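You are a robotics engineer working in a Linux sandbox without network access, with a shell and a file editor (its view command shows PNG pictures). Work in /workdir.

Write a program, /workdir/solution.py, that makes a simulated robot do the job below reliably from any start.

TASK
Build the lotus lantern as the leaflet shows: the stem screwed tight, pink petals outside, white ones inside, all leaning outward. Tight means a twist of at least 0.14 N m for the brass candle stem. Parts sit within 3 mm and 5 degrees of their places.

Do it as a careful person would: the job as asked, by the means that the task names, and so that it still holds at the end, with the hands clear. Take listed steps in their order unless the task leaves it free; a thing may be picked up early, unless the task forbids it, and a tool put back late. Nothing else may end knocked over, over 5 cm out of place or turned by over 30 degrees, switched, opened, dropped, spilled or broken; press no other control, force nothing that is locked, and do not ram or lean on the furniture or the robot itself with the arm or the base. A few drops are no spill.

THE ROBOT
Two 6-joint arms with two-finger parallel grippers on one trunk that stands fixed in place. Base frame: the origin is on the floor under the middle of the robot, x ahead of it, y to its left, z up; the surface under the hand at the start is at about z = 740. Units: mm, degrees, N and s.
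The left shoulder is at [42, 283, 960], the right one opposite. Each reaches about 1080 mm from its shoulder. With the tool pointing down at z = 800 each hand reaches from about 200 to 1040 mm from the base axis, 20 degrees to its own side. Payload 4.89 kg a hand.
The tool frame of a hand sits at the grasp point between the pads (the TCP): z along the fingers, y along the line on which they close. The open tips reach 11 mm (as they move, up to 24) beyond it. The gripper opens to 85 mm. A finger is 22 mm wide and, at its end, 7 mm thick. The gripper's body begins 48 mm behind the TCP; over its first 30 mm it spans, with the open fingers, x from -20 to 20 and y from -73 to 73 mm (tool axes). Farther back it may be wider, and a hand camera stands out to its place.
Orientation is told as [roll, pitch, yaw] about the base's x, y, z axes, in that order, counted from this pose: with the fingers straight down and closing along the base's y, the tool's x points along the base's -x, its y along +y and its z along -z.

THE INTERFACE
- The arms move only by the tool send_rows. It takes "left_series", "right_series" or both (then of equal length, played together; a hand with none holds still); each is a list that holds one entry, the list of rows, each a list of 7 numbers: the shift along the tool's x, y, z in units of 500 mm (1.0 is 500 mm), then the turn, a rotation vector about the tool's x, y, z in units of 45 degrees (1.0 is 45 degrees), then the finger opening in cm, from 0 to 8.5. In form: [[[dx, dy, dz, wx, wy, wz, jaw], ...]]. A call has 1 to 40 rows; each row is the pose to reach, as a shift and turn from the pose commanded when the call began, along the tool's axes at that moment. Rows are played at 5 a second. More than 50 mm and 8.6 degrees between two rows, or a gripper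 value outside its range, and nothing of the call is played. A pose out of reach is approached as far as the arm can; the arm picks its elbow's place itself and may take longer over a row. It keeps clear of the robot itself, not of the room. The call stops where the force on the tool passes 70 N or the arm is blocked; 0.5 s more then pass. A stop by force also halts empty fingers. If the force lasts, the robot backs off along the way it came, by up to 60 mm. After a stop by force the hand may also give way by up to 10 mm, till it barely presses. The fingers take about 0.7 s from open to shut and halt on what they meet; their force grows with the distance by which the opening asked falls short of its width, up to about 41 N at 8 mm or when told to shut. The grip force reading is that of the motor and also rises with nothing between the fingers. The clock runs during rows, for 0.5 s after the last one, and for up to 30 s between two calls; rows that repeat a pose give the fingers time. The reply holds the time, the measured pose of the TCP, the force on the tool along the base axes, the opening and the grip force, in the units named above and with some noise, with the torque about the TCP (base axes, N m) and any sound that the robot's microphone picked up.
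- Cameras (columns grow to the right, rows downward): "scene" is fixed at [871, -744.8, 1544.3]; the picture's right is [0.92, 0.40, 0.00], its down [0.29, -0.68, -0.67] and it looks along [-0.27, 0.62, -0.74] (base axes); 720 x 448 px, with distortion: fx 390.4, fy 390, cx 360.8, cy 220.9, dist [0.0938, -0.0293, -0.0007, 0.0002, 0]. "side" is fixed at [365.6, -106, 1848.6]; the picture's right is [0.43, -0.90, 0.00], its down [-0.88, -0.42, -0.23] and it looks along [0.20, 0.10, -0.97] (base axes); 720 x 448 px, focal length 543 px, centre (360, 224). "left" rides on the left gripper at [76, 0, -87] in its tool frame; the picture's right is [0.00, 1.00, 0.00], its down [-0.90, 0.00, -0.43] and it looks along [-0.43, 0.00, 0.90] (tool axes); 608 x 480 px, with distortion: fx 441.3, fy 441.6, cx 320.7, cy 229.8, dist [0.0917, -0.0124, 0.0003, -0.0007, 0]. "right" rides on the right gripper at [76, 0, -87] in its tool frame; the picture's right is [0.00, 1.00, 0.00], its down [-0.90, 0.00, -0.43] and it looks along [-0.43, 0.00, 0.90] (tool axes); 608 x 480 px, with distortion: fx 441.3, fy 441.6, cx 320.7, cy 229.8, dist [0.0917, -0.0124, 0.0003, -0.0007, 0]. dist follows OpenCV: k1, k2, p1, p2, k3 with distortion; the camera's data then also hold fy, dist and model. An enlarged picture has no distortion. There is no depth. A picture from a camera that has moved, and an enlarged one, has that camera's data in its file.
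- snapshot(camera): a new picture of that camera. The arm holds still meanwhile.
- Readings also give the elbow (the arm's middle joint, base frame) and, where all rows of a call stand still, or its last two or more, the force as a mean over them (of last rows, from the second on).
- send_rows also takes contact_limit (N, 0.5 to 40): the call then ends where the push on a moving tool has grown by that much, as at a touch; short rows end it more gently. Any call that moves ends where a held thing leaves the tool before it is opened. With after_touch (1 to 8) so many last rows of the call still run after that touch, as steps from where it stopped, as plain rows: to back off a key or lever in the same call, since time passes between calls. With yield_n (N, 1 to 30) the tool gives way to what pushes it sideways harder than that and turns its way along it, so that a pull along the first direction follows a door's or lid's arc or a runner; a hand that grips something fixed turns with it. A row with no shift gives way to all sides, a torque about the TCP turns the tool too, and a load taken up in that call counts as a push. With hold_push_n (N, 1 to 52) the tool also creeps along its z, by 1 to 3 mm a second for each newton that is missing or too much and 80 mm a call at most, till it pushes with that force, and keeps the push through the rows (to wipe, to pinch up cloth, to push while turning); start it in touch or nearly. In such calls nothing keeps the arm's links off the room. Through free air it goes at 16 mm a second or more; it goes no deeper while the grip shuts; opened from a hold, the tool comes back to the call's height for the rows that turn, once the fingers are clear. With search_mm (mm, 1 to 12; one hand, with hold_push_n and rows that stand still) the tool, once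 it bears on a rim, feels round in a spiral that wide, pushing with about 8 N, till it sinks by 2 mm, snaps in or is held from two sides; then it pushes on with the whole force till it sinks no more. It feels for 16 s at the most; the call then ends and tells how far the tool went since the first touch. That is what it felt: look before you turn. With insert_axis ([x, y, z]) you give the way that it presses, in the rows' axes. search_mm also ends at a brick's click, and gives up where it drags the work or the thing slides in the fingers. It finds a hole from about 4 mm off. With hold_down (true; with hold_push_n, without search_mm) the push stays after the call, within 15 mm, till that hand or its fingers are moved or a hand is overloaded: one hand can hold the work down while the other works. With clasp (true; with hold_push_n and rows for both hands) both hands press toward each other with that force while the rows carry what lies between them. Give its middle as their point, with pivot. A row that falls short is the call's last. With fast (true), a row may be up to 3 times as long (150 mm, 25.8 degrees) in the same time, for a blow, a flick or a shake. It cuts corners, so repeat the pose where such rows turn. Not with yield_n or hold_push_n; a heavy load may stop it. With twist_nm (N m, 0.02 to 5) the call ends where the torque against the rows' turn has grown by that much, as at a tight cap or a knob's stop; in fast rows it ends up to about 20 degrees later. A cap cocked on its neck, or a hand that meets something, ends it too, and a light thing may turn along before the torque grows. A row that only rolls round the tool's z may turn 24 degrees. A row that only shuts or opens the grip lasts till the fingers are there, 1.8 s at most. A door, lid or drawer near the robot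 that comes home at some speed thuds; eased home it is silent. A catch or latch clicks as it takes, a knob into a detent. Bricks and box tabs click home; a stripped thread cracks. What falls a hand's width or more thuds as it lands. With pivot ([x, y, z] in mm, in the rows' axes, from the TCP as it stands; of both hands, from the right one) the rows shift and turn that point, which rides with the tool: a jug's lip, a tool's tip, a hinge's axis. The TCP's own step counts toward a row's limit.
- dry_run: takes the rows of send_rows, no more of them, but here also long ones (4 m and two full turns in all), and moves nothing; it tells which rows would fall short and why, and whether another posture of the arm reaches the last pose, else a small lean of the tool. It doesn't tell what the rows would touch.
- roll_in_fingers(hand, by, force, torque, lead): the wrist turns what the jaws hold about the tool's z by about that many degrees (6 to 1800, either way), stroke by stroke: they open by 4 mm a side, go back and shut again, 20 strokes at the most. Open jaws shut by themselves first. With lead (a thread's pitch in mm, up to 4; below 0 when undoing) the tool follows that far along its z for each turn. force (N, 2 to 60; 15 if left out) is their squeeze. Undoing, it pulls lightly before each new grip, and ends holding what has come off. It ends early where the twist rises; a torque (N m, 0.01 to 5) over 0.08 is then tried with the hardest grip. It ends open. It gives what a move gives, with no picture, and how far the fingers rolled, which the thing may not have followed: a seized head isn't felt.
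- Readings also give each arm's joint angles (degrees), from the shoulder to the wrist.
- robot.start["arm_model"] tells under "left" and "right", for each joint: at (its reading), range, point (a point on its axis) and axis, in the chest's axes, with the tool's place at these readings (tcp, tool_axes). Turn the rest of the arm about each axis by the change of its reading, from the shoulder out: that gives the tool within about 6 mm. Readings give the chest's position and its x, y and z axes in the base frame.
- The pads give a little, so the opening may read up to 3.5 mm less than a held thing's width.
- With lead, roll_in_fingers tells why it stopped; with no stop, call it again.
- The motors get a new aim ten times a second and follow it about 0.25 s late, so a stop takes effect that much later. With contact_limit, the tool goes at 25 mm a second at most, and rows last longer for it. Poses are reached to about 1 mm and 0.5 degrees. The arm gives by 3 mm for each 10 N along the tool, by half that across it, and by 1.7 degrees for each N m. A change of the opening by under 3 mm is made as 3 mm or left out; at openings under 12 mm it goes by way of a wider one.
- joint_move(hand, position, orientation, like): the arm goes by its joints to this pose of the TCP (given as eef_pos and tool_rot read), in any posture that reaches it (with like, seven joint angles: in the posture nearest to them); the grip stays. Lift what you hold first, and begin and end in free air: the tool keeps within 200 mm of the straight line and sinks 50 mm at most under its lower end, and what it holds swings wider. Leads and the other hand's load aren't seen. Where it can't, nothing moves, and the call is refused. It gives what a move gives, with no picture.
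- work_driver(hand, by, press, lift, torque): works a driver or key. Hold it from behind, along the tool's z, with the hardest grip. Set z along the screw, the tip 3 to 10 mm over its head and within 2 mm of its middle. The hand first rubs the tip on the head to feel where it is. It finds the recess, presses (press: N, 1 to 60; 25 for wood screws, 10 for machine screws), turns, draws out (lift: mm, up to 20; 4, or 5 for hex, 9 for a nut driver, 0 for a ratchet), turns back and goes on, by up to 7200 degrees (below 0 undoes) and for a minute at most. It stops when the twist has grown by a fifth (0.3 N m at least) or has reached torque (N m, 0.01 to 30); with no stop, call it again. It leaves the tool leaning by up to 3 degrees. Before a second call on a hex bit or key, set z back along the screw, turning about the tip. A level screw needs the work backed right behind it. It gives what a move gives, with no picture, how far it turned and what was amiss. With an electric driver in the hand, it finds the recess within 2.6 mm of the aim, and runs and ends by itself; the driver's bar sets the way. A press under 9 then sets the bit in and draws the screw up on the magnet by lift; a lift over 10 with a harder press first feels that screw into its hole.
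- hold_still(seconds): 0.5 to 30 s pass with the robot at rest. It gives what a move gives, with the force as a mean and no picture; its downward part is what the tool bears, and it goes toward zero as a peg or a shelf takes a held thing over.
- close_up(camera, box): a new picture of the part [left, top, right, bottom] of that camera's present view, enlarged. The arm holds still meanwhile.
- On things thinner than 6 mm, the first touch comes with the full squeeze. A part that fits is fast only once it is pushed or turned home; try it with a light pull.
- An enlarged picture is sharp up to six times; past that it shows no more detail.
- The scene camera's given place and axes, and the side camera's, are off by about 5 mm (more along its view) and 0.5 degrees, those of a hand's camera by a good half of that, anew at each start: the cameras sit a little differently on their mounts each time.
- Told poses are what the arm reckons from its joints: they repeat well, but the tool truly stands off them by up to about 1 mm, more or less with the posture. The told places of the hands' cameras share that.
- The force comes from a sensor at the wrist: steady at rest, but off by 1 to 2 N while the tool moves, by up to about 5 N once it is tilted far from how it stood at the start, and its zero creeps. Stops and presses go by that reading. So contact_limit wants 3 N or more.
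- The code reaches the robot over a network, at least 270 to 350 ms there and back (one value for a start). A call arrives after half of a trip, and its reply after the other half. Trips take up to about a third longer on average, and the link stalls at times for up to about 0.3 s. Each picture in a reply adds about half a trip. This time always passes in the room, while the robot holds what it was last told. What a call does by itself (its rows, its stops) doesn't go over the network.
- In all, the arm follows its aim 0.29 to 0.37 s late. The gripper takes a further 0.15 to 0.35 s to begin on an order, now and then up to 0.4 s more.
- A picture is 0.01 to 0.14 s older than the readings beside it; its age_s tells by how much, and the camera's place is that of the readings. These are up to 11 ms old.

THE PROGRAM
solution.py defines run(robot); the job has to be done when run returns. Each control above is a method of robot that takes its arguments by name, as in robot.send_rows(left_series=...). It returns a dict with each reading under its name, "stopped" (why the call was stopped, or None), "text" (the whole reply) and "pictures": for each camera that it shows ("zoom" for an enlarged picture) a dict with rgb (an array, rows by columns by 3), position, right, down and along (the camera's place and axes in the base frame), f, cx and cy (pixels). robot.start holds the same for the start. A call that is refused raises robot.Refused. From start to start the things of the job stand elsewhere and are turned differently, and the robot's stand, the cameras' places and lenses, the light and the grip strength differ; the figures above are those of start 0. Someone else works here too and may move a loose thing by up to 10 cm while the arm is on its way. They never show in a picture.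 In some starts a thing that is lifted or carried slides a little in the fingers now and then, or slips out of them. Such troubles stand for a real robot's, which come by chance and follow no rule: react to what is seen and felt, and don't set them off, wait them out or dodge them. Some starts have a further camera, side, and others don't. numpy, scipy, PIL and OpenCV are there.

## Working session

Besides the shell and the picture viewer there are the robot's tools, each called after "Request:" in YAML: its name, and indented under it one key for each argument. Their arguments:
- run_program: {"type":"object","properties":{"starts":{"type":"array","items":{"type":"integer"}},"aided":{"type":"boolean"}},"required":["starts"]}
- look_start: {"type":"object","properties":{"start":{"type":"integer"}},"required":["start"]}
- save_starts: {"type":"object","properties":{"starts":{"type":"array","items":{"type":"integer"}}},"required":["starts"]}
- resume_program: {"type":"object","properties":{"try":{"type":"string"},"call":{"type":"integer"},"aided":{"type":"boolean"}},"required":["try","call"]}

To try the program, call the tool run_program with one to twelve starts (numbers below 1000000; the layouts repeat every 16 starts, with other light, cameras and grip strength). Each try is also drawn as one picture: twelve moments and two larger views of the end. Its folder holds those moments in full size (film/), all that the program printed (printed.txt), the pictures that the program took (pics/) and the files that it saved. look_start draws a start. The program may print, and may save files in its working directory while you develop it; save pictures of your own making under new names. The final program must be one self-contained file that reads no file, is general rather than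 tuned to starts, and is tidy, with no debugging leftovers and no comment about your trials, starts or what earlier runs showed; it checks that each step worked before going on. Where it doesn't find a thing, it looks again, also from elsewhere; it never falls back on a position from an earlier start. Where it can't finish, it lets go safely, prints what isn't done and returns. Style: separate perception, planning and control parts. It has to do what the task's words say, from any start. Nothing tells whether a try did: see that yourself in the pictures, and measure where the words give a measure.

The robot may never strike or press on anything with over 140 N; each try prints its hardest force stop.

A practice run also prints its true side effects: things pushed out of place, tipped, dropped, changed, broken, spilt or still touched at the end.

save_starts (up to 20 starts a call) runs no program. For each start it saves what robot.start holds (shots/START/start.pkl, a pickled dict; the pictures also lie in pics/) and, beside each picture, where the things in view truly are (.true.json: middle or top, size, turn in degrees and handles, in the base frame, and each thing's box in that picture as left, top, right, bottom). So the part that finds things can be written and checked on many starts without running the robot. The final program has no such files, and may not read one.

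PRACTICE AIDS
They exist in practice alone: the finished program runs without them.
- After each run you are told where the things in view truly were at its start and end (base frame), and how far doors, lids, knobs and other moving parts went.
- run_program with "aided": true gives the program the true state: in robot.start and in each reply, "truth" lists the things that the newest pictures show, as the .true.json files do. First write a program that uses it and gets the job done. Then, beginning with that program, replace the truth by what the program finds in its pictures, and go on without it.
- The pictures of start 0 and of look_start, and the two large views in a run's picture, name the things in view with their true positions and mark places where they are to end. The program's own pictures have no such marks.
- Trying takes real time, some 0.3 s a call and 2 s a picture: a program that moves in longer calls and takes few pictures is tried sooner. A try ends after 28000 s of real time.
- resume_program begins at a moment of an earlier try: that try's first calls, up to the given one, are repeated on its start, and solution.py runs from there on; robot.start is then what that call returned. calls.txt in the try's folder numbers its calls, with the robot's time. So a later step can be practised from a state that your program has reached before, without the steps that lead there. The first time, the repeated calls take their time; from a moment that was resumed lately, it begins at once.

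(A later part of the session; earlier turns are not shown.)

```bash
cd /workdir && cat src/25_scene.py src/30_vision.py src/37_check.py
```

```text
# ======================================================================================
# Models: the scene
# ======================================================================================

@dataclass(eq=False)
class Part:
    """A petal, the stem, the liner or the tealight, and how well the pictures bore it out."""
    kind: str
    pose: np.ndarray
    support: float = 1.0

    @cached_property
    def cloud(self):
        return transform(self.pose, SHAPE[self.kind].cloud)

    @cached_property
    def middle(self):
        return transform(self.pose, SHAPE[self.kind].waist)

    @property
    def tipped(self):
        """Whether it is a round part that doesn't stand upright."""
        return self.kind in ROUND and self.pose[2, 2] < 0.95

    def hides(self, points, eye):
        to_part = inverse(self.pose)
        return SHAPE[self.kind].hides(transform(to_part, points), transform(to_part, eye))


def places_of(kind):
    """A place in the lantern is (kind, number of the slot or 0)."""
    return [(kind, index) for index in range(6 if kind in PETAL else 1)]


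@dataclass
class Scene:
    """What stands on the table, and which places in the lantern are filled."""
    base: np.ndarray
    leaflet: np.ndarray = None
    racks: list = field(default_factory=list)
    loose: list = field(default_factory=list)
    filled: list = field(default_factory=list)
    ground: np.ndarray = None           # outline of an area that is known to be table

    def seat(self, place, lean=RESTING_LEAN):
        """The pose that a part has in its place."""
        kind, index = place
        if kind in ROUND:
            return pose_of([*self.base[:2, 3], ROUND[kind].top_when_built])
        return slot_pose(self.base, kind, index) @ pose_of([0, 0, -SLOT_DEPTH], turn_x(-lean))

    @property
    def built(self):
        return [Part(place[0], self.seat(place)) for place in self.filled]

    def free_places(self, kind):
        return [place for place in places_of(kind) if place not in self.filled]

    def missing(self, kind):
        """How many parts of a kind are neither in the lantern nor known to lie about."""
        return max(0, len(self.free_places(kind)) - sum(part.kind == kind for part in self.loose))

    def floor(self, points):
        """The height of the table, the board or the base under each point."""
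        points = np.atleast_2d(points)
        height = np.full(len(points), TABLE_Z)
        for shape, pose in self.racks:
            height[shape.covers(*transform(inverse(pose), points).T[:2])] = RACK_TOP
        height[np.linalg.norm(points[:, :2] - self.base[:2, 3], axis=1) < BASE_RADIUS] = BASE_TOP
        return height

    def outline_ground(self):
        """Whatever lies between things that stand on the table is table, too."""
        points = [transform(self.base, circle(BASE_RADIUS)),
                  *([part.middle, part.pose[:3, 3]] for part in self.loose if part.support > 0.45),
                  *(transform(pose, shape.points) for shape, pose in self.racks)]
        if self.ground is not None:
            points.append(np.c_[self.ground[:, 0], np.zeros(len(self.ground))])
        if self.leaflet is not None:
            points.append(transform(self.leaflet, [[0, s * LEAFLET.HALF_WIDTH, 0] for s in (1, -1)]))
        self.ground = cv2.convexHull(np.concatenate(points)[:, :2].astype(np.float32))

    def inset(self, point):
        """How far a point lies inside the known ground."""
        return cv2.pointPolygonTest(self.ground, (float(point[0]), float(point[1])), True)

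    def spots(self, step, inset):
        """A grid of points on the table, this far or more from the end of the known ground."""
        low, high = WORK_MIDDLE - WORK_HALF_SIZE, WORK_MIDDLE + WORK_HALF_SIZE
        points = grid(span(low[0], high[0], step), span(low[1], high[1], step), [TABLE_Z])
        return points[[self.inset(point) >= inset for point in points]]

    def off_limits(self, point, eye):
        """Whether what seems to lie at this point is print on the leaflet, or beyond our reach."""
        if np.any(np.abs(point[:2] - WORK_MIDDLE) > WORK_HALF_SIZE):
            return True
        if self.leaflet is None:
            return False
        to_leaflet = inverse(self.leaflet)
        return bool(LEAFLET.hides(transform(to_leaflet, [point]), transform(to_leaflet, eye))[0])

    def screen(self, *others):
        """A test for points that the built parts, or these others, hide from an eye."""
        parts = self.built + list(others)

        def hidden(points, eye):
            aim = points.mean(axis=0)
            reach = np.linalg.norm(points - aim, axis=1).max() + 60
            return np.any([part.hides(points, eye) for part in parts
                           if segment_distances(part.middle[None], aim, eye)[0] < reach]
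                          + [np.zeros(len(points), bool)], axis=0)
        return hidden

# ======================================================================================
# Perception: pictures and the fitting of shapes to them
# ======================================================================================

class View:
    """A picture from a hand's camera, with the pose and the opening of that hand."""

    def __init__(self, picture, hand, tool, opening, mount):
        self.rgb = picture["rgb"]
        self.hand, self.tool, self.opening = hand, tool, opening
        self.pose = tool @ mount
        self.focal = np.array([picture["f"], picture.get("fy", picture["f"])], float)
        self.centre = np.array([picture["cx"], picture["cy"]], float)
        self.distortion = np.array(picture.get("dist", np.zeros(5)), float)
        self.size = np.array(self.rgb.shape[1::-1])

    @property
    def eye(self):
        return self.pose[:3, 3]

    def project(self, points):
        local = (np.atleast_2d(points) - self.eye) @ self.pose[:3, :3]
        x, y = np.clip(local[:, :2] / np.maximum(local[:, 2:], 1e-3), -2, 2).T
        k1, k2, p1, p2, k3 = self.distortion
        r2 = x * x + y * y
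        bulge = np.minimum(r2, 1.2)
        gain = 1 + k1 * bulge + k2 * bulge ** 2 + k3 * bulge ** 3
        return self.centre + self.focal * np.c_[x * gain + 2 * p1 * x * y + p2 * (r2 + 2 * x * x),
                                                y * gain + p1 * (r2 + 2 * y * y) + 2 * p2 * x * y]

    def rays(self, pixels):
        flat = (np.atleast_2d(pixels) - self.centre) / self.focal
        flat = cv2.undistortPoints(flat[:, None], np.eye(3), self.distortion)[:, 0]
        return unit(np.c_[flat, np.ones(len(flat))] @ self.pose[:3, :3].T)

    def on_level(self, pixels, z):
        """The points at height z that these pixels show."""
        rays = self.rays(pixels)
        return self.eye + rays * ((z - self.eye[2]) / np.minimum(rays[:, 2:], -0.05))

    def scale(self, point):
        """Pixels per mm at a point."""
        return self.focal[0] / max((point - self.eye) @ self.pose[:3, 2], 1.0)

    def contains(self, pixels, margin=0):
        return np.all((pixels >= margin) & (pixels <= self.size - 1 - margin), axis=-1)

    def behind_fingers(self, points):
        to_tool = inverse(self.tool)
        return blocked_by(finger_boxes(self.opening) + [[-1.0], [1.0]],
                          transform(to_tool, self.eye), transform(to_tool, points))

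    def sees(self, points, margin=3):
        return self.contains(self.project(points), margin) & ~self.behind_fingers(points)

    def sample(self, image, pixels):
        """The image's values at an array (rows, columns, 2) of pixels."""
        pixels = pixels.astype(np.float32)
        return cv2.remap(image, pixels[..., 0], pixels[..., 1], cv2.INTER_LINEAR,
                         borderMode=cv2.BORDER_REPLICATE)

    @cached_property
    def layers(self):
        """The pictures in which the parts' edges show best."""
        rgb = self.rgb.astype(np.float32)
        red, green, blue = cv2.split(rgb)
        glare = 2 * np.maximum(np.minimum(red, green) - 205, 0)
        return {"green": green, "blue": blue, "colour": 100 * np.log(rgb + 25),
                "greyness": 600 * blue / (red + green + blue + 12) - glare}

    @cached_property
    def slopes(self):
        """How fast the colour changes: the products xx, xy and yy of its gradient."""
        image = cv2.GaussianBlur(self.layers["colour"], (0, 0), 1.0)
        x, y = (cv2.Sobel(image, -1, *order) / 8 for order in ((1, 0), (0, 1)))
        return np.dstack([np.mean(a * b, axis=2) for a, b in ((x, x), (x, y), (y, y))])

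    @cached_property
    def clear(self):
        """1 where the picture shows the room, 0 where the hand's own fingers may be."""
        mask = np.ones(self.rgb.shape[:2], np.uint8)
        for low, high in finger_boxes(self.opening) + [[-1.5], [1.5]]:
            corners = self.project(transform(self.tool, box_corners(low, high)))
            cv2.fillConvexPoly(mask, cv2.convexHull(corners.astype(np.int32)), 0)
        return mask

    @cached_property
    def colours(self):
        """The picture divided by the colour of the grey table, which undoes the colour cast."""
        pixels = grid(np.arange(4, self.size[0], 8), np.arange(4, self.size[1], 8))
        spots = self.on_level(pixels, TABLE_Z)
        seen = self.rgb[pixels[:, 1], pixels[:, 0]].astype(float) + 1
        greyish = ((self.clear[pixels[:, 1], pixels[:, 0]] > 0)
                   & (seen.min(axis=1) > 0.72 * seen.max(axis=1)) & (seen.max(axis=1) > 30))
        central = greyish & np.all(np.abs(spots[:, :2] - [660, -80]) < [240, 450], axis=1)
        chosen = seen[central if central.sum() > 150 else greyish]
        if len(chosen) == 0:
            chosen = seen
        level = chosen.mean(axis=1, keepdims=True)
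        grey = np.median(chosen / level, axis=0) * np.median(level)
        return cv2.GaussianBlur((self.rgb / grey).astype(np.float32), (0, 0), 0.6)


def blocked_by(boxes, eye, points):
    """Which of the lines from the eye to the points pass through one of the boxes."""
    rays = points - eye
    rays = np.where(np.abs(rays) < 1e-9, 1e-9, rays)[:, None, None]
    crossings = (boxes - eye) / rays
    enter = crossings.min(axis=2).max(axis=2)
    leave = crossings.max(axis=2).min(axis=2)
    return np.any((enter < leave) & (enter < 1) & (leave > 0), axis=1)


@dataclass
class Matches:
    """Edge points of a shape and where one view shows them."""
    view: View
    points: np.ndarray
    pixels: np.ndarray
    normals: np.ndarray
    weight: np.ndarray
    expected: float

    def errors(self, pose, bleed=0.0):
        """In pixels.  `bleed` is how far blur makes the bright side of the main edges grow."""
        return np.sum((self.view.project(transform(pose, self.points)) - self.pixels)
                      * self.normals, axis=1) - bleed * (self.weight == 1)


def match_edges(view, shape, pose, reach, hidden=None):
    """Look for each visible edge point within `reach` mm to either side of where it should be."""
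    edges = shape.edges(transform(inverse(pose), view.eye))
    points = transform(pose, edges.points)
    usable = edges.visible & view.sees(points)
    if hidden is not None:
        usable &= ~hidden(points, view.eye)
    if not usable.any():
        return Matches(view, np.zeros((0, 3)), np.zeros((0, 2)), np.zeros((0, 2)), np.zeros(0), 0)
    points, weight = points[usable], edges.weight[usable]
    pixels = view.project(points)
    normals = unit(view.project(points + 0.1 * edges.brighter[usable] @ pose[:3, :3].T) - pixels)
    scale = view.scale(points.mean(axis=0))
    limit = max(reach * scale, 1.5)
    steps = np.arange(-np.ceil(limit) - 3, np.ceil(limit) + 3.1, 0.5)
    lines = pixels[:, None] + steps[:, None] * normals[:, None]
    beside = normals[:, None, ::-1] * [1, -1] * np.clip(0.4 * scale, 0.5, 2.0)
    image = view.layers[shape.layer]
    profile = sum(view.sample(image, lines + k * beside) for k in (-1, 0, 1)) / 3
    slope = 2 * ndimage.gaussian_filter1d(profile, 1.5, axis=1, order=1)
    if slope.ndim == 3:                 # any change of colour will do, whichever way
        slope = np.linalg.norm(slope, axis=2)
    score = slope * np.exp(-0.7 * (steps / limit) ** 2) * (np.abs(steps) <= limit)
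    best = np.clip(score.argmax(axis=1), 1, len(steps) - 2)
    before, peak, after = (slope[np.arange(len(best)), best + k] for k in (-1, 0, 1))
    offset = steps[best] + 0.25 * np.clip((before - after)
                                          / np.minimum(before - 2 * peak + after, -1e-6), -2, 2)
    strong = np.percentile(peak[weight == weight.max()], 70)
    found = peak > np.maximum(2.0, np.where(weight == 1, 0.3, 0.08) * strong)
    return Matches(view, edges.points[usable][found], (pixels + offset[:, None] * normals)[found],
                   normals[found], weight[found], float(weight.sum()))


def edge_strengths(view, slopes, shape, pose, shifts):
    """For each shift from a pose, how clearly (-1 to 1) each visible edge point shows."""
    edges = shape.edges(transform(inverse(pose), view.eye))
    points, beside = (transform(pose, edges.points + step * edges.brighter) for step in (0, 0.1))
    usable = edges.visible & view.sees(points)
    if not usable.any():
        return np.zeros((len(shifts), 0))
    pixels = view.project(points[usable])
    x, y = unit(view.project(beside[usable]) - pixels).T
    moves = view.project(pose[:3, 3] + shifts) - view.project(pose[:3, 3])
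    xx, xy, yy = np.moveaxis(view.sample(slopes, pixels + moves[:, None]), 2, 0)
    return ((xx - yy) * (x * x - y * y) + 4 * xy * x * y) / (xx + yy + 2.2)


def solve_robustly(errors, weights, tolerances, spread, start, rounds=3):
    """Parameters near zero (by `spread`) that make the errors small; outliers count little."""
    values, spread = np.array(start, float), np.asarray(spread, float)
    for _ in range(rounds):
        now = errors(values)
        slopes = np.array([errors(values + 0.01 * step) - now
                           for step in np.eye(len(values))]).T / 0.01
        trust = weights / (tolerances ** 2 + now ** 2)
        information = slopes.T @ (slopes * trust[:, None]) + np.diag(spread ** -2)
        values -= np.linalg.solve(information, slopes.T @ (trust * now) + values / spread ** 2)
    return values, information


def motion_of(values):
    """The small motion given by a shift and a rotation vector."""
    return pose_of(values[:3], turn(values[3:6]))


@dataclass
class Fit:
    pose: np.ndarray
    support: float          # share of the expected edges that were found in their place
    evidence: float         # weighted number of those edges
    values: np.ndarray


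def fit_shape(shape, views, guess, frame, spread, reaches, hidden=None):
    """Move a shape from `guess` until its edges lie on those in the views.

    `spread` tells how far it may shift along and turn about the axes of `frame`."""
    local = inverse(frame) @ guess

    def pose_at(values):
        return frame @ motion_of(values) @ local

    values, matches, scales = np.zeros(7), [], None
    for reach in reaches:
        matches = [match_edges(view, shape, pose_at(values), reach, hidden) for view in views]
        weights = np.concatenate([m.weight for m in matches])
        if len(weights) < 8:
            return Fit(guess, 0.0, 0.0, values)
        scales = np.concatenate([np.full(len(m.weight), m.view.scale(guess[:3, 3]))
                                 for m in matches])
        values, _ = solve_robustly(
            lambda v: np.concatenate([m.errors(pose_at(v), v[6]) for m in matches]),
            0.25 * weights, np.maximum(0.35, 0.25 * reach * scales), [*spread, 0.3], values,
            rounds=2)
    errors = np.concatenate([m.errors(pose_at(values), values[6]) for m in matches])
    evidence = float(weights @ np.exp(-0.5 * (errors / (0.4 + shape.slack * scales)) ** 2))
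    return Fit(pose_at(values), evidence / sum(m.expected for m in matches), evidence, values)
# ======================================================================================
# Perception: the whole scene, and second looks at single things
# ======================================================================================

def surroundings(part):
    """Points that a picture of the part should hold."""
    return part.middle + 1.2 * (part.cloud - part.middle)


def find_again(views, scene, part, widely=True):
    """A part about where it was last seen or left, if the views bear that out; else None."""
    near = views_of(views, part.cloud[::4], 3)
    if not near:
        return None
    if part.tipped:
        found = fit_turned(near, part)
    elif part.kind in ROUND:
        found = fit_round(part.kind, near, part.pose)
    elif widely:
        found = fit_widely(near, part, scene.screen())
    else:
        found = fit_near(near, part, (2, 2, 1, 1, 1, 2), scene.screen(), (3, 2, 1))
    good = found.support > 0.4 and any(looks_like(found, view) for view in near)
    return found if good else None


def is_unmoved(views, scene, part):
    found = find_again(views, scene, part, widely=False)
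    return found is not None and np.linalg.norm(found.cloud - part.cloud, axis=1).mean() < 3


def candidates(kind, views, scene, former, thorough):
    """Parts of a kind that the views show, or None."""
    if kind in PETAL:
        yield from find_petals(kind, views, scene, thorough)
    else:
        yield find_turned(kind, views, scene) if thorough else find_round(kind, views, scene)
    for part in former:
        if part.kind == kind and not any(same_part(part, other) for other in scene.loose):
            yield find_again(views, scene, part)


def find_parts(views, scene, former=(), thorough=False):
    """Add the missing parts to a scene; `former` are hints.

    A thorough search also tries the attitudes that a fall may end in; it needs close views."""
    for kind in SHAPE:
        new = (part for part in candidates(kind, views, scene, former, thorough) if part
               and not any(same_part(part, other) for other in scene.built + scene.loose))
        for part in itertools.islice(new, scene.missing(kind)):
            scene.loose.append(part)
    scene.outline_ground()


def suspect_spots(views, scene, former, last_trouble):
    """Where missing parts may lie, the likeliest place first."""
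    spots = odd_spots(views, scene, 25, 12)
    spots.insert(4, scene.base[:3, 3])
    if last_trouble is not None:
        spots.insert(4, np.r_[last_trouble[:2], TABLE_Z + 18])
        ranks = np.arange(len(spots)) + np.linalg.norm(spots - spots[4], axis=1) / 20
        spots = [spots[i] for i in np.argsort(ranks)]
    return [part.middle for part in former if scene.missing(part.kind)
            and not any(same_part(part, other) for other in scene.loose)] + spots


def refit_base(views, scene, *others, about=None):
    """The base again, by its free slots, if it is close to where it was."""
    behind_parts = scene.screen(*others)
    taken = np.array([scene.seat(place)[:3, 3] for place in scene.filled if place[0] in PETAL]
                     + [np.zeros(3)])

    def hidden(points, eye):
        return behind_parts(points, eye) | (cdist(points[:, :2], taken[:, :2]).min(axis=1) < 11)

    def fit_from(guess):
        return fit_shape(BASE, views, guess, guess if about is None else about,
                         [3, 3, 0.2, 0.01, 0.01, 1.0], (2.5, 1.5, 1, 0.6), hidden)

    fit = fit_from(scene.base)
    if fit.support < 0.8 and len(views) == 1 and about is None:
        fit = max(fit, fit_from(darkest_slots(views[0], scene.base, 9, 24)),
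                  key=lambda fit: fit.support)
    return fit


def track_base(views, scene):
    """The base wherever it now is, turned so that the petals that were set keep their slots."""
    petals = [(fit_seated(views, scene, place), place)
              for place in scene.filled if place[0] in PETAL]
    fit = refit_base(views, scene)
    by_slots = fit.support > 0.45 and fit.evidence > 12
    by_petals = sum(part.support > 0.35 and gap_between(part.pose, scene.seat(place))[0] < 4
                    for part, place in petals) > max(1, len(petals) / 2)
    if by_petals or by_slots:
        return scene.base if by_petals or gap_between(fit.pose, scene.base)[0] < 3 else fit.pose
    base = find_base(views)
    if base is None:
        return None

    def agreement(turned):
        moved = replace(scene, base=turned)
        return (sum(fit_seated(views, moved, place).support
                    for place in scene.filled if place[0] in PETAL)
                - gap_between(turned, scene.base)[1] / 1000)
    return max((base @ pose_of(rotation=turn_z(60 * k)) for k in range(6)), key=agreement)


def fit_near(views, part, spread, hidden=None, reaches=(4, 3, 2, 1, 0.6)):
    """A petal again, close to where it is thought to be.  `spread`: shifts, then turns."""
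    frame = pose_of(part.middle, part.pose[:3, :3])
    fit = fit_shape(PETAL[part.kind], views, part.pose, frame, spread, reaches, hidden)
    return Part(part.kind, fit.pose, fit.support)


def fit_rings(views, part, spread, axes=np.eye(3)):
    """A round part in close views.  Its rings are easily mixed up, so it takes several guesses.

    `spread`: shifts along the `axes`, then tilts about the first two."""
    steps = grid(*([0, -3, 3, -6, 6] if free >= 3 else [0] for free in spread[:3]))
    best = Part(part.kind, part.pose, 0.0)
    for step in sorted(steps, key=np.linalg.norm):
        guess = shifted(part.pose, axes @ step)
        fit = fit_shape(RINGS[part.kind], views, guess, pose_of(guess[:3, 3], axes),
                        [*spread, 0.01], (3, 2, 1, 0.6))
        if fit.support > best.support + 0.03:
            best = Part(part.kind, fit.pose, fit.support)
        if best.support > 0.76:
            break
    return best


def fit_around(views, part, steps, spread, hidden, reaches):
    """The fits of a petal from guesses that lie these steps (shifts, then turns) away."""
    frame = pose_of(part.middle, part.pose[:3, :3])
    poses = [frame @ motion_of(step) @ inverse(frame) @ part.pose for step in steps]
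    return [fit_near(views, Part(part.kind, pose), spread, hidden, reaches) for pose in poses]


def fit_widely(views, part, hidden=None):
    """Like fit_near(), but for a petal that may have tipped or slid a good deal.

    Glare on the rim makes false edges beside the true ones, so it tries small twists as well."""
    def best_of(fits, margin):
        return max(fits, key=lambda fit: fit.support + margin * (fit is fits[0]))

    spread, narrow = (3, 3, 3, 5, 3, 3), (1.5, 1, 0.8, 0.6)
    best = best_of([fit_near(views, part, spread, hidden, narrow),
                    fit_near(views, part, spread, hidden)], 0.0)
    if best.support < 0.65:
        steps = np.diag([7, 7, 7, 14, 14, 14])
        steps = [*steps, *-steps, 2 * steps[3], -2 * steps[3]]
        best = best_of([best] + fit_around(views, part, steps, (6, 6, 6, 12, 12, 12), hidden,
                                           (7, 5, 3, 2, 1, 0.6)), 0.03)
    twists = grid([0], [0], [0], [0], [-2, 2], [-2, 2])
    return best_of([best] + fit_around(views, best, twists, spread, hidden, narrow), 0.01)


def refit_loose(view, scene, part):
    """A loose part in a close view; None if it isn't about where it was."""
    if part.kind in ROUND:
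        found = (fit_turned([view], part) if part.tipped
                 else fit_rings([view], part, (4, 4, 0.2, 0.01, 0.01)))
        return found if found.support > SURE else None
    hidden = scene.screen(*(other for other in scene.loose if other is not part))
    found = fit_petal(part.kind, [view], part.pose, (4, 4, 0.8, 2, 3, 4), (4, 3, 2, 1, 0.6),
                      hidden=hidden)
    if found.support < 0.62:
        freer = fit_widely([view], part, hidden)        # glare can mislead it as to the depth
        if found.support < 0.45 or freer.support > found.support + 0.13:
            found = freer
    return found if found.support > 0.45 else None


def fit_seated(views, scene, place):
    """A part in its place in the lantern."""
    part = Part(place[0], scene.seat(place))
    if part.kind in ROUND:
        return fit_rings(views, part, (2, 2, 3, 1, 1))
    others = replace(scene, filled=[other for other in scene.filled if other != place])
    return fit_near(views, part, (2, 2, 2, 4, 2, 2), others.screen())


def review_places(views, scene):
    """Update which places are filled.  A petal that stands askew counts as loose again."""
    for kind in SHAPE:
        for place in places_of(kind):
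            filled = place in scene.filled
            if (ON_TOP.get(kind), 0) in scene.filled or (kind == "stem" and not filled):
                continue                # it is covered, or has yet to be tightened
            part = fit_seated(views, scene, place)
            seated = part.support > (0.4 if filled else SURE) and is_seated(part, scene, place)
            if seated and not filled:
                scene.filled.append(place)
                scene.loose = [other for other in scene.loose if not same_part(other, part)]
            elif filled and not seated:
                scene.filled.remove(place)
                scene.loose.append(part)


def is_on_stud(part, scene):
    return part.kind == "stem" and np.linalg.norm((part.pose - scene.base)[:2, 3]) < 5


def is_seated(part, scene, place):
    """Whether a part stands in its place, within what a picture can tell."""
    offset = inverse(scene.seat(place, lean=0)) @ part.pose
    if part.kind in ROUND:
        return np.linalg.norm(offset[:2, 3]) < 3 and -6 < offset[2, 3] < 2.8
    return (np.all(np.abs(offset[:3, 3]) < [3.5, 3.5, 3.0]) and abs(pitch_of(offset)) < 7
            and abs(offset[0, 2]) < np.sin(np.radians(5)))
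```

```bash
cd /workdir && cat src/50_body.py src/40_room.py; grep "JOB shove" runs/026_start*/log.txt | head; cat dev/trace.py; cat dev/lib.py
```

```text
# ======================================================================================
# Control: moving the arms and taking pictures
# ======================================================================================

ROWS_PER_CALL = 40
TOUCH = 4.0                             # N
WIDTH_TOLERANCE = 2.5
DELICATE = ("liner", "tealight")        # held with about half the force


class Setback(Exception):
    """A step went wrong in a way that a new look and a new try may mend."""


class Arm:
    """What is known of one arm: where it is told to be, where it is, and what it feels."""

    def __init__(self, hand, start):
        self.hand = hand
        self.kinematics = Kinematics(hand, start["arm_model"][hand],
                                     np.array(start["chest position"], float))
        self.mount = CAMERA_MOUNT
        self.read(start)
        self.aim = self.tool
        self.opening = min(self.width, WIDE_OPEN)
        self.load = None

    def read(self, reply):
        angles = Rotation.from_euler("xyz", reply[self.hand + "_tool_rot"], degrees=True)
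        self.tool = pose_of(reply[self.hand + "_eef_pos"], angles.as_matrix() @ TOOL_DOWN)
        self.width = float(reply[self.hand + "_width"])
        self.force = np.array(reply[self.hand + "_ft_force"], float)
        self.torque = np.array(reply[self.hand + "_ft_torque"], float)

    @property
    def gap(self):
        """How far apart the fingers stand."""
        return self.load.width if self.load else self.opening

    @property
    def held(self):
        """The pose of the part in the hand."""
        return self.tool @ self.load.pose

    def can_follow(self, path):
        """Whether the poses are in reach, and the wrist needn't unwind between two of them."""
        postures = [self.kinematics.solve(pose) for pose in [self.aim] + path]
        rolls = [posture.roll for posture in postures if posture]
        return all(postures[1:]) and np.abs(np.diff(rolls)).max(initial=0) < 90

    def row(self, pose):
        step = inverse(self.aim) @ pose
        return [*map(float, step[:3, 3] / 500), *map(float, turn_vector(step[:3, :3]) / 45),
                float(np.clip(self.opening, 0, WIDE_OPEN)) / 10]


class Body:
    """The robot's controls in terms of poses."""

    def __init__(self, robot):
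        self.robot = robot
        self.arms = {hand: Arm(hand, robot.start) for hand in HANDS}
        self.reply = robot.start

    def take_in(self, reply):
        self.reply = reply
        for arm in self.arms.values():
            arm.read(reply)

    def play(self, paths, settle=0, **options):
        """Lead the hands along their paths together.

        With options that ask for a stop, it tells whether one came; other stops are setbacks."""
        if not all(self.arms[hand].can_follow(path) for hand, path in paths.items()):
            raise Setback("a pose is out of reach")
        length = max(map(len, paths.values())) + settle
        rest = {self.arms[hand]: path + path[-1:] * (length - len(path))
                for hand, path in paths.items()}
        while any(rest.values()):
            count = min(self.rows_that_fit(arm, path) for arm, path in rest.items())
            series = {arm.hand + "_series": [[arm.row(pose) for pose in path[:count]]]
                      for arm, path in rest.items()}
            self.take_in(self.robot.send_rows(**series, **options))
            stopped = self.reply["stopped"]
            short = any(np.any(np.array(gap_between(arm.tool, path[count - 1])) > [10, 5])
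                        for arm, path in rest.items())
            for arm, path in rest.items():
                arm.aim = arm.tool if stopped or short else path[count - 1]
                del path[:count]
            self.check_loads()
            if stopped and options:
                return True
            if stopped or short:
                raise Setback(stopped or "an arm fell short of its aim")
        return False

    def check_loads(self):
        for arm in self.arms.values():
            if arm.load and abs(arm.width - arm.load.width) > WIDTH_TOLERANCE:
                kind, arm.load = arm.load.kind, None
                raise Setback(f"the {NAMES[kind]} left the {arm.hand} hand")

    @staticmethod
    def rows_that_fit(arm, path):
        """How many of these poses one call can take; a row can't turn by more than half a turn."""
        fits = [gap_between(arm.aim, pose)[1] < 172 for pose in path[:ROWS_PER_CALL]]
        return (fits + [False]).index(False)

    def move(self, hand, goal, step=ROW_SHIFT, settle=0):
        self.play({hand: line(self.arms[hand].aim, goal, step)}, settle)

    def line_up(self, hand, goal, tolerance):
        """Move to the goal, and mend what the readings show to be missing."""
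        arm = self.arms[hand]
        self.move(hand, goal, step=15, settle=1)
        for _ in range(3):
            arm.aim = arm.tool
            if np.linalg.norm(np.cross((goal - arm.tool)[:3, 3], UP)) < tolerance:
                break
            self.move(hand, goal, settle=1)

    def feel_way(self, hand, goal, gentle=8.0, force=TOUCH):
        """Move slowly to the goal, the last mm more so.  Tells whether a touch ended it."""
        start = self.arms[hand].aim
        distance = gap_between(start, goal)[0]
        if distance < gentle + 2:
            path = line(start, goal, 1.5)
        else:
            knee = blend(start, goal, 1 - gentle / distance)
            path = line(start, knee, 4.0) + line(knee, goal, 1.5)
        return self.play({hand: path}, contact_limit=force)

    def set_fingers(self, hand, opening):
        arm = self.arms[hand]
        arm.opening = opening
        self.move(hand, arm.aim)

    def grasp(self, hand, load):
        """Shut on a part, and check by the width that it is between the fingers."""
        arm = self.arms[hand]
        self.set_fingers(hand, load.width - 4 if load.kind in DELICATE else 0)
        if abs(arm.width - load.width) > WIDTH_TOLERANCE:
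            raise Setback(f"the fingers shut to {arm.width:.0f} mm on the {NAMES[load.kind]}")
        arm.load = replace(load, width=arm.width)

    def release(self, hand, play=RELEASE_PLAY):
        arm = self.arms[hand]
        arm.load = None
        self.set_fingers(hand, min(arm.width + play, WIDE_OPEN))

    def roll(self, hand, **options):
        """Turn a screwed part stroke by stroke.  Tells whether it stopped by itself."""
        arm = self.arms[hand]
        arm.load = None
        self.take_in(self.robot.roll_in_fingers(hand=hand, force=20, **options))
        arm.aim, arm.opening = arm.tool, arm.width
        return bool(self.reply["stopped"])

    def look(self, hand, points=None):
        """A picture from a hand's camera; given points, an enlarged one that holds them all."""
        arm = self.arms[hand]
        if points is None:
            picture = self.robot.snapshot(camera=hand)["pictures"][hand]
        else:
            picture = self.robot.close_up(camera=hand,
                                          box=self.frame_for(hand, points))["pictures"]["zoom"]
        axes = Rotation.from_matrix(np.c_[picture["right"], picture["down"], picture["along"]])
        tool = pose_of(arm.tool[:3, 3], axes.as_matrix() @ CAMERA_MOUNT[:3, :3].T)
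        return View(picture, hand, tool, min(arm.width + 1, WIDE_OPEN), arm.mount)

    def frame_for(self, hand, points):
        arm = self.arms[hand]
        whole = View(self.robot.start["pictures"][hand], hand, arm.tool, arm.width, arm.mount)
        pixels = np.clip(whole.project(points), 0, whole.size)
        low, high = pixels.min(axis=0), pixels.max(axis=0)
        size = whole.size * np.clip(np.max((high - low) / whole.size), 0.2, 1.0)
        corner = np.clip((low + high - size) / 2, 0, whole.size - size)
        return [int(v) for v in np.r_[corner, corner + size]]
# ======================================================================================
# Planning: keeping clear of things on the way
# ======================================================================================

FAR = 40.0                              # a clearance that is plenty
TRAVEL_CLEARANCE, NARROW_PASSAGE = 18.0, 4.0
LEAST_LEEWAY = 3.0
ROW_SHIFT, ROW_TURN = 46.0, 8.2
PARKINGS = np.array([[480.0, 450.0, 1050.0], [620.0, 620.0, 1200.0], [330.0, 600.0, 1120.0]])


def parkings(hand):
    """Where an idle hand may rest, the nearest place first."""
    return [pose_of(place * [1, SIDE[hand], 1], TOOL_DOWN) for place in PARKINGS]


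@dataclass
class Load:
    """A part in a hand, with its pose in the tool frame and the width that the fingers feel."""
    kind: str
    pose: np.ndarray
    width: float

    def cloud(self, tool):
        return transform(tool @ self.pose, SHAPE[self.kind].cloud)

    def tool_for(self, pose):
        return pose @ inverse(self.pose)


def figure_of(kinematics, tool, opening, load=None):
    """An arm as balls (x, y, z, radius), for the other arm to keep off."""
    hand = transform(tool, hand_points(round(opening))[0])
    balls = [np.c_[hand, np.full(len(hand), 3.0)]]
    posture = kinematics.solve(tool)
    if posture:
        balls.append(np.c_[posture.balls, posture.radii + 10])
    if load:
        cloud = load.cloud(tool)
        balls.append(np.c_[cloud, np.zeros(len(cloud))])
    return np.concatenate(balls)


class Room:
    """What an arm has to keep off: the things of a scene, and perhaps the other arm."""

    def __init__(self, scene, without=(), figure=np.zeros((0, 4))):
        parts = [part for part in scene.built + scene.loose if part not in without]
        drums = [part for part in parts if part.kind in ROUND and not part.tipped]
        self.drums = np.array([(*scene.base[:2, 3], BASE_RADIUS, BASE_TOP)]
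                              + [(*part.pose[:2, 3], ROUND[part.kind].radius, part.pose[2, 3])
                                 for part in drums])
        self.racks = [(inverse(pose), np.r_[shape.half, 0]) for shape, pose in scene.racks]
        self.to_leaflet = None if scene.leaflet is None else inverse(scene.leaflet)
        others = np.concatenate([part.cloud for part in parts if part not in drums]
                                + [np.zeros((1, 3))])
        self.points = np.concatenate([others, figure[:, :3]])
        self.radii = np.concatenate([np.full(len(others), 0.5), figure[:, 3]])
        self.tree = cKDTree(self.points)

    def solid_distances(self, points):
        """From the base, the round parts, the boards, the leaflet, the wall and the next desk."""
        x, y, z = points.T
        gaps = [np.maximum(cdist(points[:, :2], self.drums[:, :2]) - self.drums[:, 2],
                           z[:, None] - self.drums[:, 3]).min(axis=1),
                np.maximum(WORK_HALF_SIZE[1] - np.abs(y - WORK_MIDDLE[1]), z - TABLE_Z - 70)]
        gaps += [box_distances(transform(to_rack, points), -half - 100 * UP, half)
                 for to_rack, half in self.racks]
        if self.to_leaflet is not None:
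            x, y, z = transform(self.to_leaflet, points).T
            depth, _, height = LEAFLET.TOP
            face = (z * depth - x * height) / np.hypot(depth, height)
            gaps += [np.max([face, np.abs(y) - LEAFLET.HALF_WIDTH, z - height], axis=0) - 4,
                     LEAFLET.WALL - x]
        return np.min(gaps, axis=0)

    def distances(self, points):
        return np.minimum(self.solid_distances(points), self.tree.query(points)[0] - 2)

    def distance_to(self, cloud):
        return self.distances(cloud).min()

    def clearance(self, kinematics, tool, opening, load=None):
        """The least gap around the arm, the hand and its load; negative where they don't fit.

        The fingers' ends may go close to things and right down to the table, the rest may not."""
        posture = kinematics.solve(tool)
        if posture is None or posture.leeway < 0:
            return -FAR
        points, slim = hand_points(round(opening))
        hand, boxes = transform(tool, points), gripper_boxes(opening)
        local = transform(inverse(tool), self.points)
        near = box_distances(local, boxes.min(axis=(0, 1)), boxes.max(axis=(0, 1))) < FAR + self.radii
        hand[slim, 2] += 4
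        gaps = [np.minimum(self.solid_distances(hand), hand[:, 2] - TABLE_Z) - 3 * ~slim,
                box_distances(local[near, None], boxes[:, 0], boxes[:, 1])
                - self.radii[near, None] - 3 * ~SLIM_BOXES,
                np.minimum(self.solid_distances(posture.balls), posture.balls[:, 2] - TABLE_Z)
                - posture.radii - 8,
                (cdist(posture.balls, self.points) - self.radii).min(axis=1) - posture.radii - 8]
        if load:
            cloud = load.cloud(tool)
            gaps += [self.distance_to(cloud), cloud[:, 2] - TABLE_Z]
        return min(np.min(gap, initial=FAR) for gap in gaps)

    def clearance_along(self, kinematics, tools, opening, load=None, enough=0.0):
        """The least clearance at these poses; it gives up at the first one below `enough`."""
        least = FAR
        for tool in tools:
            least = min(least, self.clearance(kinematics, tool, opening, load))
            if least < enough:
                break
        return least


def line(start, goal, step=ROW_SHIFT):
    """Evenly spaced poses on the shortest way from `start` (left out) to `goal`."""
    distance, angle = gap_between(start, goal)
    count = int(max(1, np.ceil(distance / step), np.ceil(angle / ROW_TURN)))
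    return [blend(start, goal, (k + 1) / count) for k in range(count)]


def glide(kinematics, start, goal):
    """Like line(), but the wrist rolls the way round that its range allows.  None if it can't."""
    ends = [kinematics.solve(pose) for pose in (start, goal)]
    if None in ends:
        return None
    swing = unit(np.cross(start[:3, 2], goal[:3, 2])) * angle_between(start[:3, 2], goal[:3, 2])
    count = len(line(start, goal))
    while count < 150:
        path = [start]
        for share in np.arange(1, count + 1) / count:
            pose = pose_of(start[:3, 3] + share * (goal - start)[:3, 3],
                           turn(share * swing) @ start[:3, :3])
            posture = kinematics.solve(pose)
            if posture is None:
                return None
            roll = ends[0].roll + share * (ends[1].roll - ends[0].roll)
            path.append(pose @ pose_of(rotation=turn_z((roll - posture.roll) * kinematics.mirror[1])))
        excess = max(gap_between(a, b)[1] for a, b in zip(path, path[1:])) / ROW_TURN
        if excess <= 1:
            return path[1:-1] + [goal]
        count = int(np.ceil(count * excess))
    return None


def raised(pose, height):
    return shifted(pose, max(0.0, height - pose[2, 3]) * UP)


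def sidestep(room, kinematics, tool, opening, load):
    """From where a load can rise freely: from this pose, or else from the nearest one beside it."""
    needed = min(NARROW_PASSAGE + 1, room.clearance(kinematics, tool, opening, load) - 1)
    for start in [tool] + [shifted(tool, reach * heading(bearing))
                           for reach in (12, 25, 40, 60) for bearing in range(0, 360, 30)]:
        way = line(tool, start, 8) + line(start, shifted(start, 110 * UP), 10)
        if room.clearance_along(kinematics, way, opening, load, needed) >= needed:
            return start
    return tool


def ways_between(kinematics, start, goal):
    """Paths that go up, across and down to the goal, the lowest first."""
    ends = [[raised(start, height), raised(goal, height)]
            for height in (0, *(TABLE_Z + np.array([130, 170, 220, 290, 400])))]
    bent = [[a, pose_of([520, (a + b)[1, 3] / 2, max(a[2, 3], b[2, 3])], blend(a, b, 0.5)[:3, :3]), b]
            for a, b in ends[3:]]
    for corners in ends + bent:
        path = []
        for a, b in zip([start] + corners, corners + [goal]):
            leg = [] if max(gap_between(a, b)) < 0.1 else glide(kinematics, a, b)
            if leg is None:
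                break
            path += path[-1:] * bool(leg) + leg
        else:
            yield path or [goal]


def route(room, kinematics, start, goal, opening, load=None):
    """The lowest way to the goal that is well clear, else the widest one; None if there is none."""
    at_start, at_goal = (room.clearance(kinematics, pose, opening, load) for pose in (start, goal))
    if at_goal < 0:
        return None
    plenty = min(TRAVEL_CLEARANCE, at_start - 2, at_goal - 2)
    widest, best = min(NARROW_PASSAGE, plenty), None
    for path in ways_between(kinematics, start, goal):
        between = [blend(a, b, 0.5) for a, b in zip([start] + path, path)]
        clearance = room.clearance_along(kinematics, path + between, opening, load, widest)
        if clearance >= plenty:
            return path
        if clearance > widest + (best is not None):
            widest, best = clearance, path
    return best


def camera_tool(target, bearing, dip, distance, mount=CAMERA_MOUNT):
    """The tool pose from which a hand's camera looks at a target, along this bearing and dip."""
    along = np.cos(np.radians(dip)) * heading(bearing) - np.sin(np.radians(dip)) * UP
    right = heading(bearing + 90)
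    camera = pose_of(target - distance * along, np.c_[right, np.cross(along, right), along])
    return camera @ inverse(mount)
runs/026_start103/log.txt: 729 JOB shove left [470.4 446.2 767.2] lean 20 [87.  0.  0.] cpu 48
runs/026_start103/log.txt: 839 JOB shove left [397.8 103.9 764.9] lean 0 [-43.5  75.3   0. ] cpu 65
import pickle, time
np.set_printoptions(precision=1, suppress=True, linewidth=200)
import builtins
def print(*a):
    line = ' '.join(map(str, a))
    with open('log.txt', 'a') as f: f.write(line + '\n')
    if line[:3] in ('Set', 'Not', 'The'): builtins.print(_t(), line)
_B = []
def _t():
    return '%4.0f' % _B[0].body.reply['time_s']
def _rpy(p): return Rotation.from_matrix(p[:3, :3]).as_euler('xyz', degrees=True)
def _d(a, b):
    d = inverse(a) @ b
    return '%s %s' % (d[:3, 3], _rpy(d))
_KEEP = ('rgb', 'hand', 'tool', 'opening', 'pose', 'focal', 'centre', 'distortion', 'size')
_n = [0]
def _scene(sc):
    return None if sc is None else dict(base=sc.base, leaflet=sc.leaflet, racks=[(RACKS.index(s), p) for s, p in sc.racks], loose=[(p.kind, p.pose, p.support) for p in sc.loose], filled=list(sc.filled), ground=sc.ground)
def _wrap(cls, name, before=None, after=None):
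    old = getattr(cls, name)
    def new(self, *a, **k):
        c = before(self, *a, **k) if before else None
        r = old(self, *a, **k)
        if after: after(self, r, c, *a, **k)
        return r
    setattr(cls, name, new)
def _wrapf(name, after):
    old = globals()[name]
    def new(*a, **k):
        r = old(*a, **k); after(r, *a, **k); return r
    globals()[name] = new
def _look(self, v, c, hand, points=None):
    _n[0] += 1; v.n = _n[0]
    d = {k: v.__dict__[k] for k in _KEEP}
    arms = {h: (a.tool, a.width, a.mount, a.load and (a.load.kind, a.load.pose, a.load.width)) for h, a in self.arms.items()}
    pickle.dump((d, dict(scene=_scene(_B[0].scene), arms=arms, t=self.reply['time_s'])), open('v%03d.pkl' % _n[0], 'wb'))
_wrap(Body, 'look', after=_look)
_wrap(Builder, '__init__', after=lambda self, r, c, robot: _B.append(self))
def _job(self, job):
    p = job.pick; g = p.grip
    print(_t(), 'JOB', p.part.kind, p.part.middle.round(), '%.2f' % p.part.support, p.hand, g.style, g.angle, 'in' if g.camera_inside else 'out', 'c%.0f' % p.cost, '->', job.place, 
          job.second_grip and (job.second_grip.angle, job.second_grip.camera_inside, job.meeting[:3, 3].round()), 'cpu %.0f' % time.process_time())
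_wrap(Builder, 'do', before=_job)
_wrap(Builder, 'shove', before=lambda self, j: print(_t(), 'JOB shove', j.hand, j.tool[:3, 3], 'lean %.0f' % angle_between(j.tool[:3, 2], -UP), j.shift, 'cpu %.0f' % time.process_time()))
_wrap(Scout, 'survey', after=lambda self, r, c: print(_t(), 'SURVEY v%d' % _n[0], 'base', self.scene.base[:2, 3], '%.1f' % azimuth(self.scene.base[:3, 0]), 'leaflet', self.scene.leaflet is not None, 'racks', len(self.scene.racks), ' '.join('%s%.2f' % (p.kind[0], p.support) for p in self.scene.loose)))
_wrapf('refit_loose', lambda r, v, sc, p: print(_t(), '  loose v%d' % v.n, r and ('%.2f' % r.support, _d(pose_of(p.middle, p.pose[:3, :3]), pose_of(r.middle, r.pose[:3, :3])))))
_wrap(Builder, 'see_load', before=lambda self, hand, **k: Part(self.arms[hand].load.kind, self.arms[hand].held),
      after=lambda self, r, p, hand, **k: print(_t(), '  held v%d %.2f' % (_n[0], r.support), _d(pose_of(p.middle, p.pose[:3, :3]), pose_of(r.middle, r.pose[:3, :3]))))
_wrapf('refit_base', lambda r, vs, *a, **k: print(_t(), '  base v%d %.2f %.0f' % (_n[0], r.support, r.evidence), r.values[[0, 1, 5]]))
_wrapf('fit_rings', lambda r, vs, p, *a, **k: print(_t(), '  rings v%d %.2f' % (_n[0], r.support), _d(p.pose, r.pose)) if len(a) > 1 else None)
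_wrapf('fit_seated', lambda r, vs, sc, place: print(_t(), '  seated v%d' % _n[0], place, '%.2f' % r.support, _d(sc.seat(place, 0), r.pose)))
_wrap(Body, 'grasp', after=lambda self, r, c, hand, load: print(_t(), '  grasp', hand, self.arms[hand].width, self.reply[hand + '_grip_force']))
_wrap(Body, 'roll', after=lambda self, r, c, hand, **k: print(_t(), '  roll', self.reply.get('fingers rolled'), self.reply['stopped'], self.arms[hand].tool[:3, 3], self.reply[hand + '_joint angles'][6]))
_wrap(Builder, 'reach_for', after=lambda self, r, c, pick: print(_t(), '  reach', (inverse(pick.tool) @ self.arms[pick.hand].tool)[:3, 3], 'tips %.1f' % tip_height(self.scene, self.arms[pick.hand].tool, pick.grip.width)))
_M = [None]
def _into(self, hand, mouth, *a, **k): _M[0] = mouth
_wrap(Builder, 'feel_into', before=_into, after=lambda *a, **k: _M.__setitem__(0, None))
def _fw0(self, hand, *a, **k):
    arm = self.arms[hand]
    return (inverse(_M[0]) @ arm.held)[:3, 3] if _M[0] is not None and arm.load else arm.tool
def _fw(self, r, c, hand, goal, **k):
    arm = self.arms[hand]
    if c.shape == (3,): print(_t(), '  press', c, '->', (inverse(_M[0]) @ arm.held)[:3, 3], r, arm.force)
    elif r: print(_t(), '  touch', (inverse(goal) @ arm.tool)[:3, 3], arm.force)
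_wrap(Body, 'feel_way', before=_fw0, after=_fw)
def _in(self, r, c, reply):
    s = reply.get('stopped'); extra = [l for l in reply['text'].split('\n') if 'sound' in l.lower() or 'heard' in l.lower()]
    if (s and 'as much as was asked' not in s) or extra: print(_t(), '  !!', s, extra)
_wrap(Body, 'take_in', after=_in)
_wrap(Builder, 'lay_down', after=lambda self, r, c, hand: print(_t(), '  laid', self.scene.loose[-1].middle))
MOST_SETBACKS = 4
_wrap(Scout, 'look_round', after=lambda self, r, c, spot, *a: print(_t(), '  round v%d' % _n[0], spot, len(r)))
_wrapf('sidestep', lambda r, room, k, tool, *a: r is not tool and print(_t(), '  SIDESTEP', (r - tool)[:3, 3]))
_wrap(Scout, 'survey', after=lambda self, r, c: [print('      found', p.kind, p.middle, '%.0f %.0f %.2f' % (azimuth(p.pose[:3, 0]), pitch_of(p.pose), p.support)) for p in self.scene.loose])
import glob,os,pickle,json,sys
_src=''.join(open(f).read()+'\n' for f in sorted(glob.glob('/workdir/src/*.py')))
open('/tmp/lib_all.py','w').write(_src)
exec(compile(_src,'/tmp/lib_all.py','exec'))
np.set_printoptions(precision=2,suppress=True,linewidth=170)
def view_of(pic,hand,pos,opening=85,mount=CAMERA_MOUNT):
    Rc=Rotation.from_matrix(np.c_[pic['right'],pic['down'],pic['along']]).as_matrix()
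    return View(pic,hand,pose_of(pos,Rc@CAMERA_MOUNT[:3,:3].T),opening,mount)
def draw(view,shape,pose,im=None,k=1):
    if im is None: im=cv2.resize(view.rgb[:,:,::-1],None,fx=k,fy=k,interpolation=cv2.INTER_CUBIC)
    e=shape.edges(transform(inverse(pose),view.eye)); P=transform(pose,e.points); ok=e.visible&view.sees(P)
    for p,w in zip(view.project(P)[ok],e.weight[ok]):
        cv2.circle(im,tuple((((p+.5)*k-.5)*16).astype(int)),14,(255,0,0) if w==1 else (0,255,0) if w<.5 else (0,0,255),-1,cv2.LINE_AA,4)
    return im
def load_view(f):
    d,extra=pickle.load(open(f+'.pkl','rb')); v=View.__new__(View); v.__dict__.update(d); return v,extra
def truth_pose(colour,c,yaw,phi):
    ctr=np.array([0,69/2-1.75,75/2]) if colour=='pink' else np.array([0,25/2-1.75,93/2])
    R=turn_z(yaw)@turn_x(phi); return pose_of(np.array(c)-R@ctr,R)
def rpy(p): return Rotation.from_matrix(p[:3,:3]).as_euler('xyz',degrees=True)
def montage(ims,cols,out,k=1):
    h,w=ims[0].shape[:2]; ims=[cv2.resize(i,(int(w*k),int(h*k)),interpolation=cv2.INTER_AREA) for i in ims]
    ims+= [ims[0]*0]*(-len(ims)%cols)
    cv2.imwrite(out,np.vstack([np.hstack(ims[i:i+cols]) for i in range(0,len(ims),cols)]))
def survey(n):
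    f=glob.glob('/workdir/runs/00[78]_start%d/survey.pkl'%(n+16))[0]
    return [view_of(p,h,e) for h,p,e,r in pickle.load(open(f,'rb'))]
def truths(n):
    T={}
    for f in glob.glob('/workdir/shots/%d/pics/*.true.json'%(n%16)):
        for t in json.load(open(f))['things']: T[(t['name'],tuple(t['centre']))]=t
    return list(T.values())
def ctr_of(p):
    if p.kind in PETAL: return transform(p.pose,[0,69/2-1.75,75/2] if p.kind=='pink' else [0,25/2-1.75,93/2])
    return p.pose[:3,3]-[0,0,SHAPE[p.kind].height/2]
def compare(p,T):
    c=ctr_of(p); t=min([t for t in T if p.kind in t['name']],key=lambda t:np.linalg.norm(c-t['centre']))
    d=c-t['centre']
    if p.kind in PETAL: return np.linalg.norm(d[:2]),d[2],wrap(azimuth(p.pose[:3,0])-t['yaw']),angle_between(p.pose[:3,2],UP)-t['tilt']
    return np.linalg.norm(d[:2]),d[2],0,0
def unpack(d):
    v=View.__new__(View); v.__dict__.update(d); return v
def calibrated(n):
    f='/tmp/cal%d.pkl'%n
    vs,cal,base,truth=pickle.load(open(glob.glob('/workdir/runs/01[45]_start%d/survey.pkl'%(n+32))[0],'rb'))
    vs=[unpack(d) for d in vs]; cal=[unpack(d) for d in cal]
    if not os.path.exists(f): pickle.dump(calibrate(cal,base),open(f,'wb'))
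    m,base=pickle.load(open(f,'rb'))[:2]; k=0
    for v in vs+cal: v.pose=v.tool@m[v.hand]
    return vs,cal,base,m,k
def scene_of(n):
    f='/tmp/scene%d.pkl'%n
    if not os.path.exists(f):
        vs,cal,base,m,k=calibrated(n); sc=Scene(base,find_leaflet(vs,base),find_racks(vs))
        sc.loose=[find_round(k,vs,sc) for k in ROUND]
        for k in PETAL: sc.loose+=find_petals(k,vs,sc)
        pickle.dump((sc.base,sc.leaflet,[(RACKS.index(s),p) for s,p in sc.racks],[(p.kind,p.pose,p.support) for p in sc.loose]),open(f,'wb'))
    b,l,r,ps=pickle.load(open(f,'rb')); sc=Scene(b,l,[(RACKS[i],p) for i,p in r],[Part(*p) for p in ps]); sc.outline_ground(); return sc
def kin_of(n):
    st=pickle.load(open('/workdir/shots/%d/start.pkl'%n,'rb'))
    return {h:Kinematics(h,st['arm_model'][h],np.array(st['chest position'],float)) for h in HANDS}
def scene_from(e):
    d=e['scene']; return Scene(d['base'],d['leaflet'],[(RACKS[i],p) for i,p in d['racks']],[Part(*p) for p in d['loose']],list(d['filled']),d['ground'])
def rv(run,n):
    v,e=load_view(glob.glob('/workdir/runs/*_start%s/v%03d.pkl'%(run,n))[-1][:-4]); return v,e,(scene_from(e) if e['scene'] else None)
def held_of(e,hand=None):
    for h,a in e['arms'].items():
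        if a[3] and hand in (None,h): return Part(a[3][0],a[0]@a[3][1])
def label(im,t):
    cv2.putText(im,t,(5,22),0,.7,(0,255,255),2); return im
def plan_view(sc,text='',k=0.62,extra=()):
    im=np.full((int(760*k),int(1200*k),3),90,np.uint8)
    def px(P): P=np.atleast_2d(P); return np.c_[(560-P[:,1])*k,(1020-P[:,0])*k].astype(np.int32)
    cv2.polylines(im,[px(sc.ground[:,0])],True,(160,160,160),1)
    for s,p in sc.racks: cv2.fillConvexPoly(im,cv2.convexHull(px(transform(p,box_corners([*-s.half,0],[*s.half,0])))),(90,150,200))
    cv2.fillConvexPoly(im,px(transform(sc.base,circle(85))),(80,150,80))
    if sc.leaflet is not None: cv2.fillConvexPoly(im,cv2.convexHull(px(transform(sc.leaflet,box_corners([0,-210,0],[190,210,0])))),(200,200,200))
    for p in sc.built+sc.loose:
        c={'pink':(200,130,255),'white':(255,255,255),'stem':(0,200,230),'liner':(0,100,200),'tealight':(230,255,230)}[p.kind]
        cv2.fillConvexPoly(im,cv2.convexHull(px(p.cloud)),c)
        if p.kind in PETAL: cv2.circle(im,tuple(px(transform(p.pose,[0,0,6]))[0]),4,(0,200,255),-1)
    for P in extra: cv2.polylines(im,[cv2.convexHull(px(P))],True,(0,0,255),1)
    return label(im,text)
```

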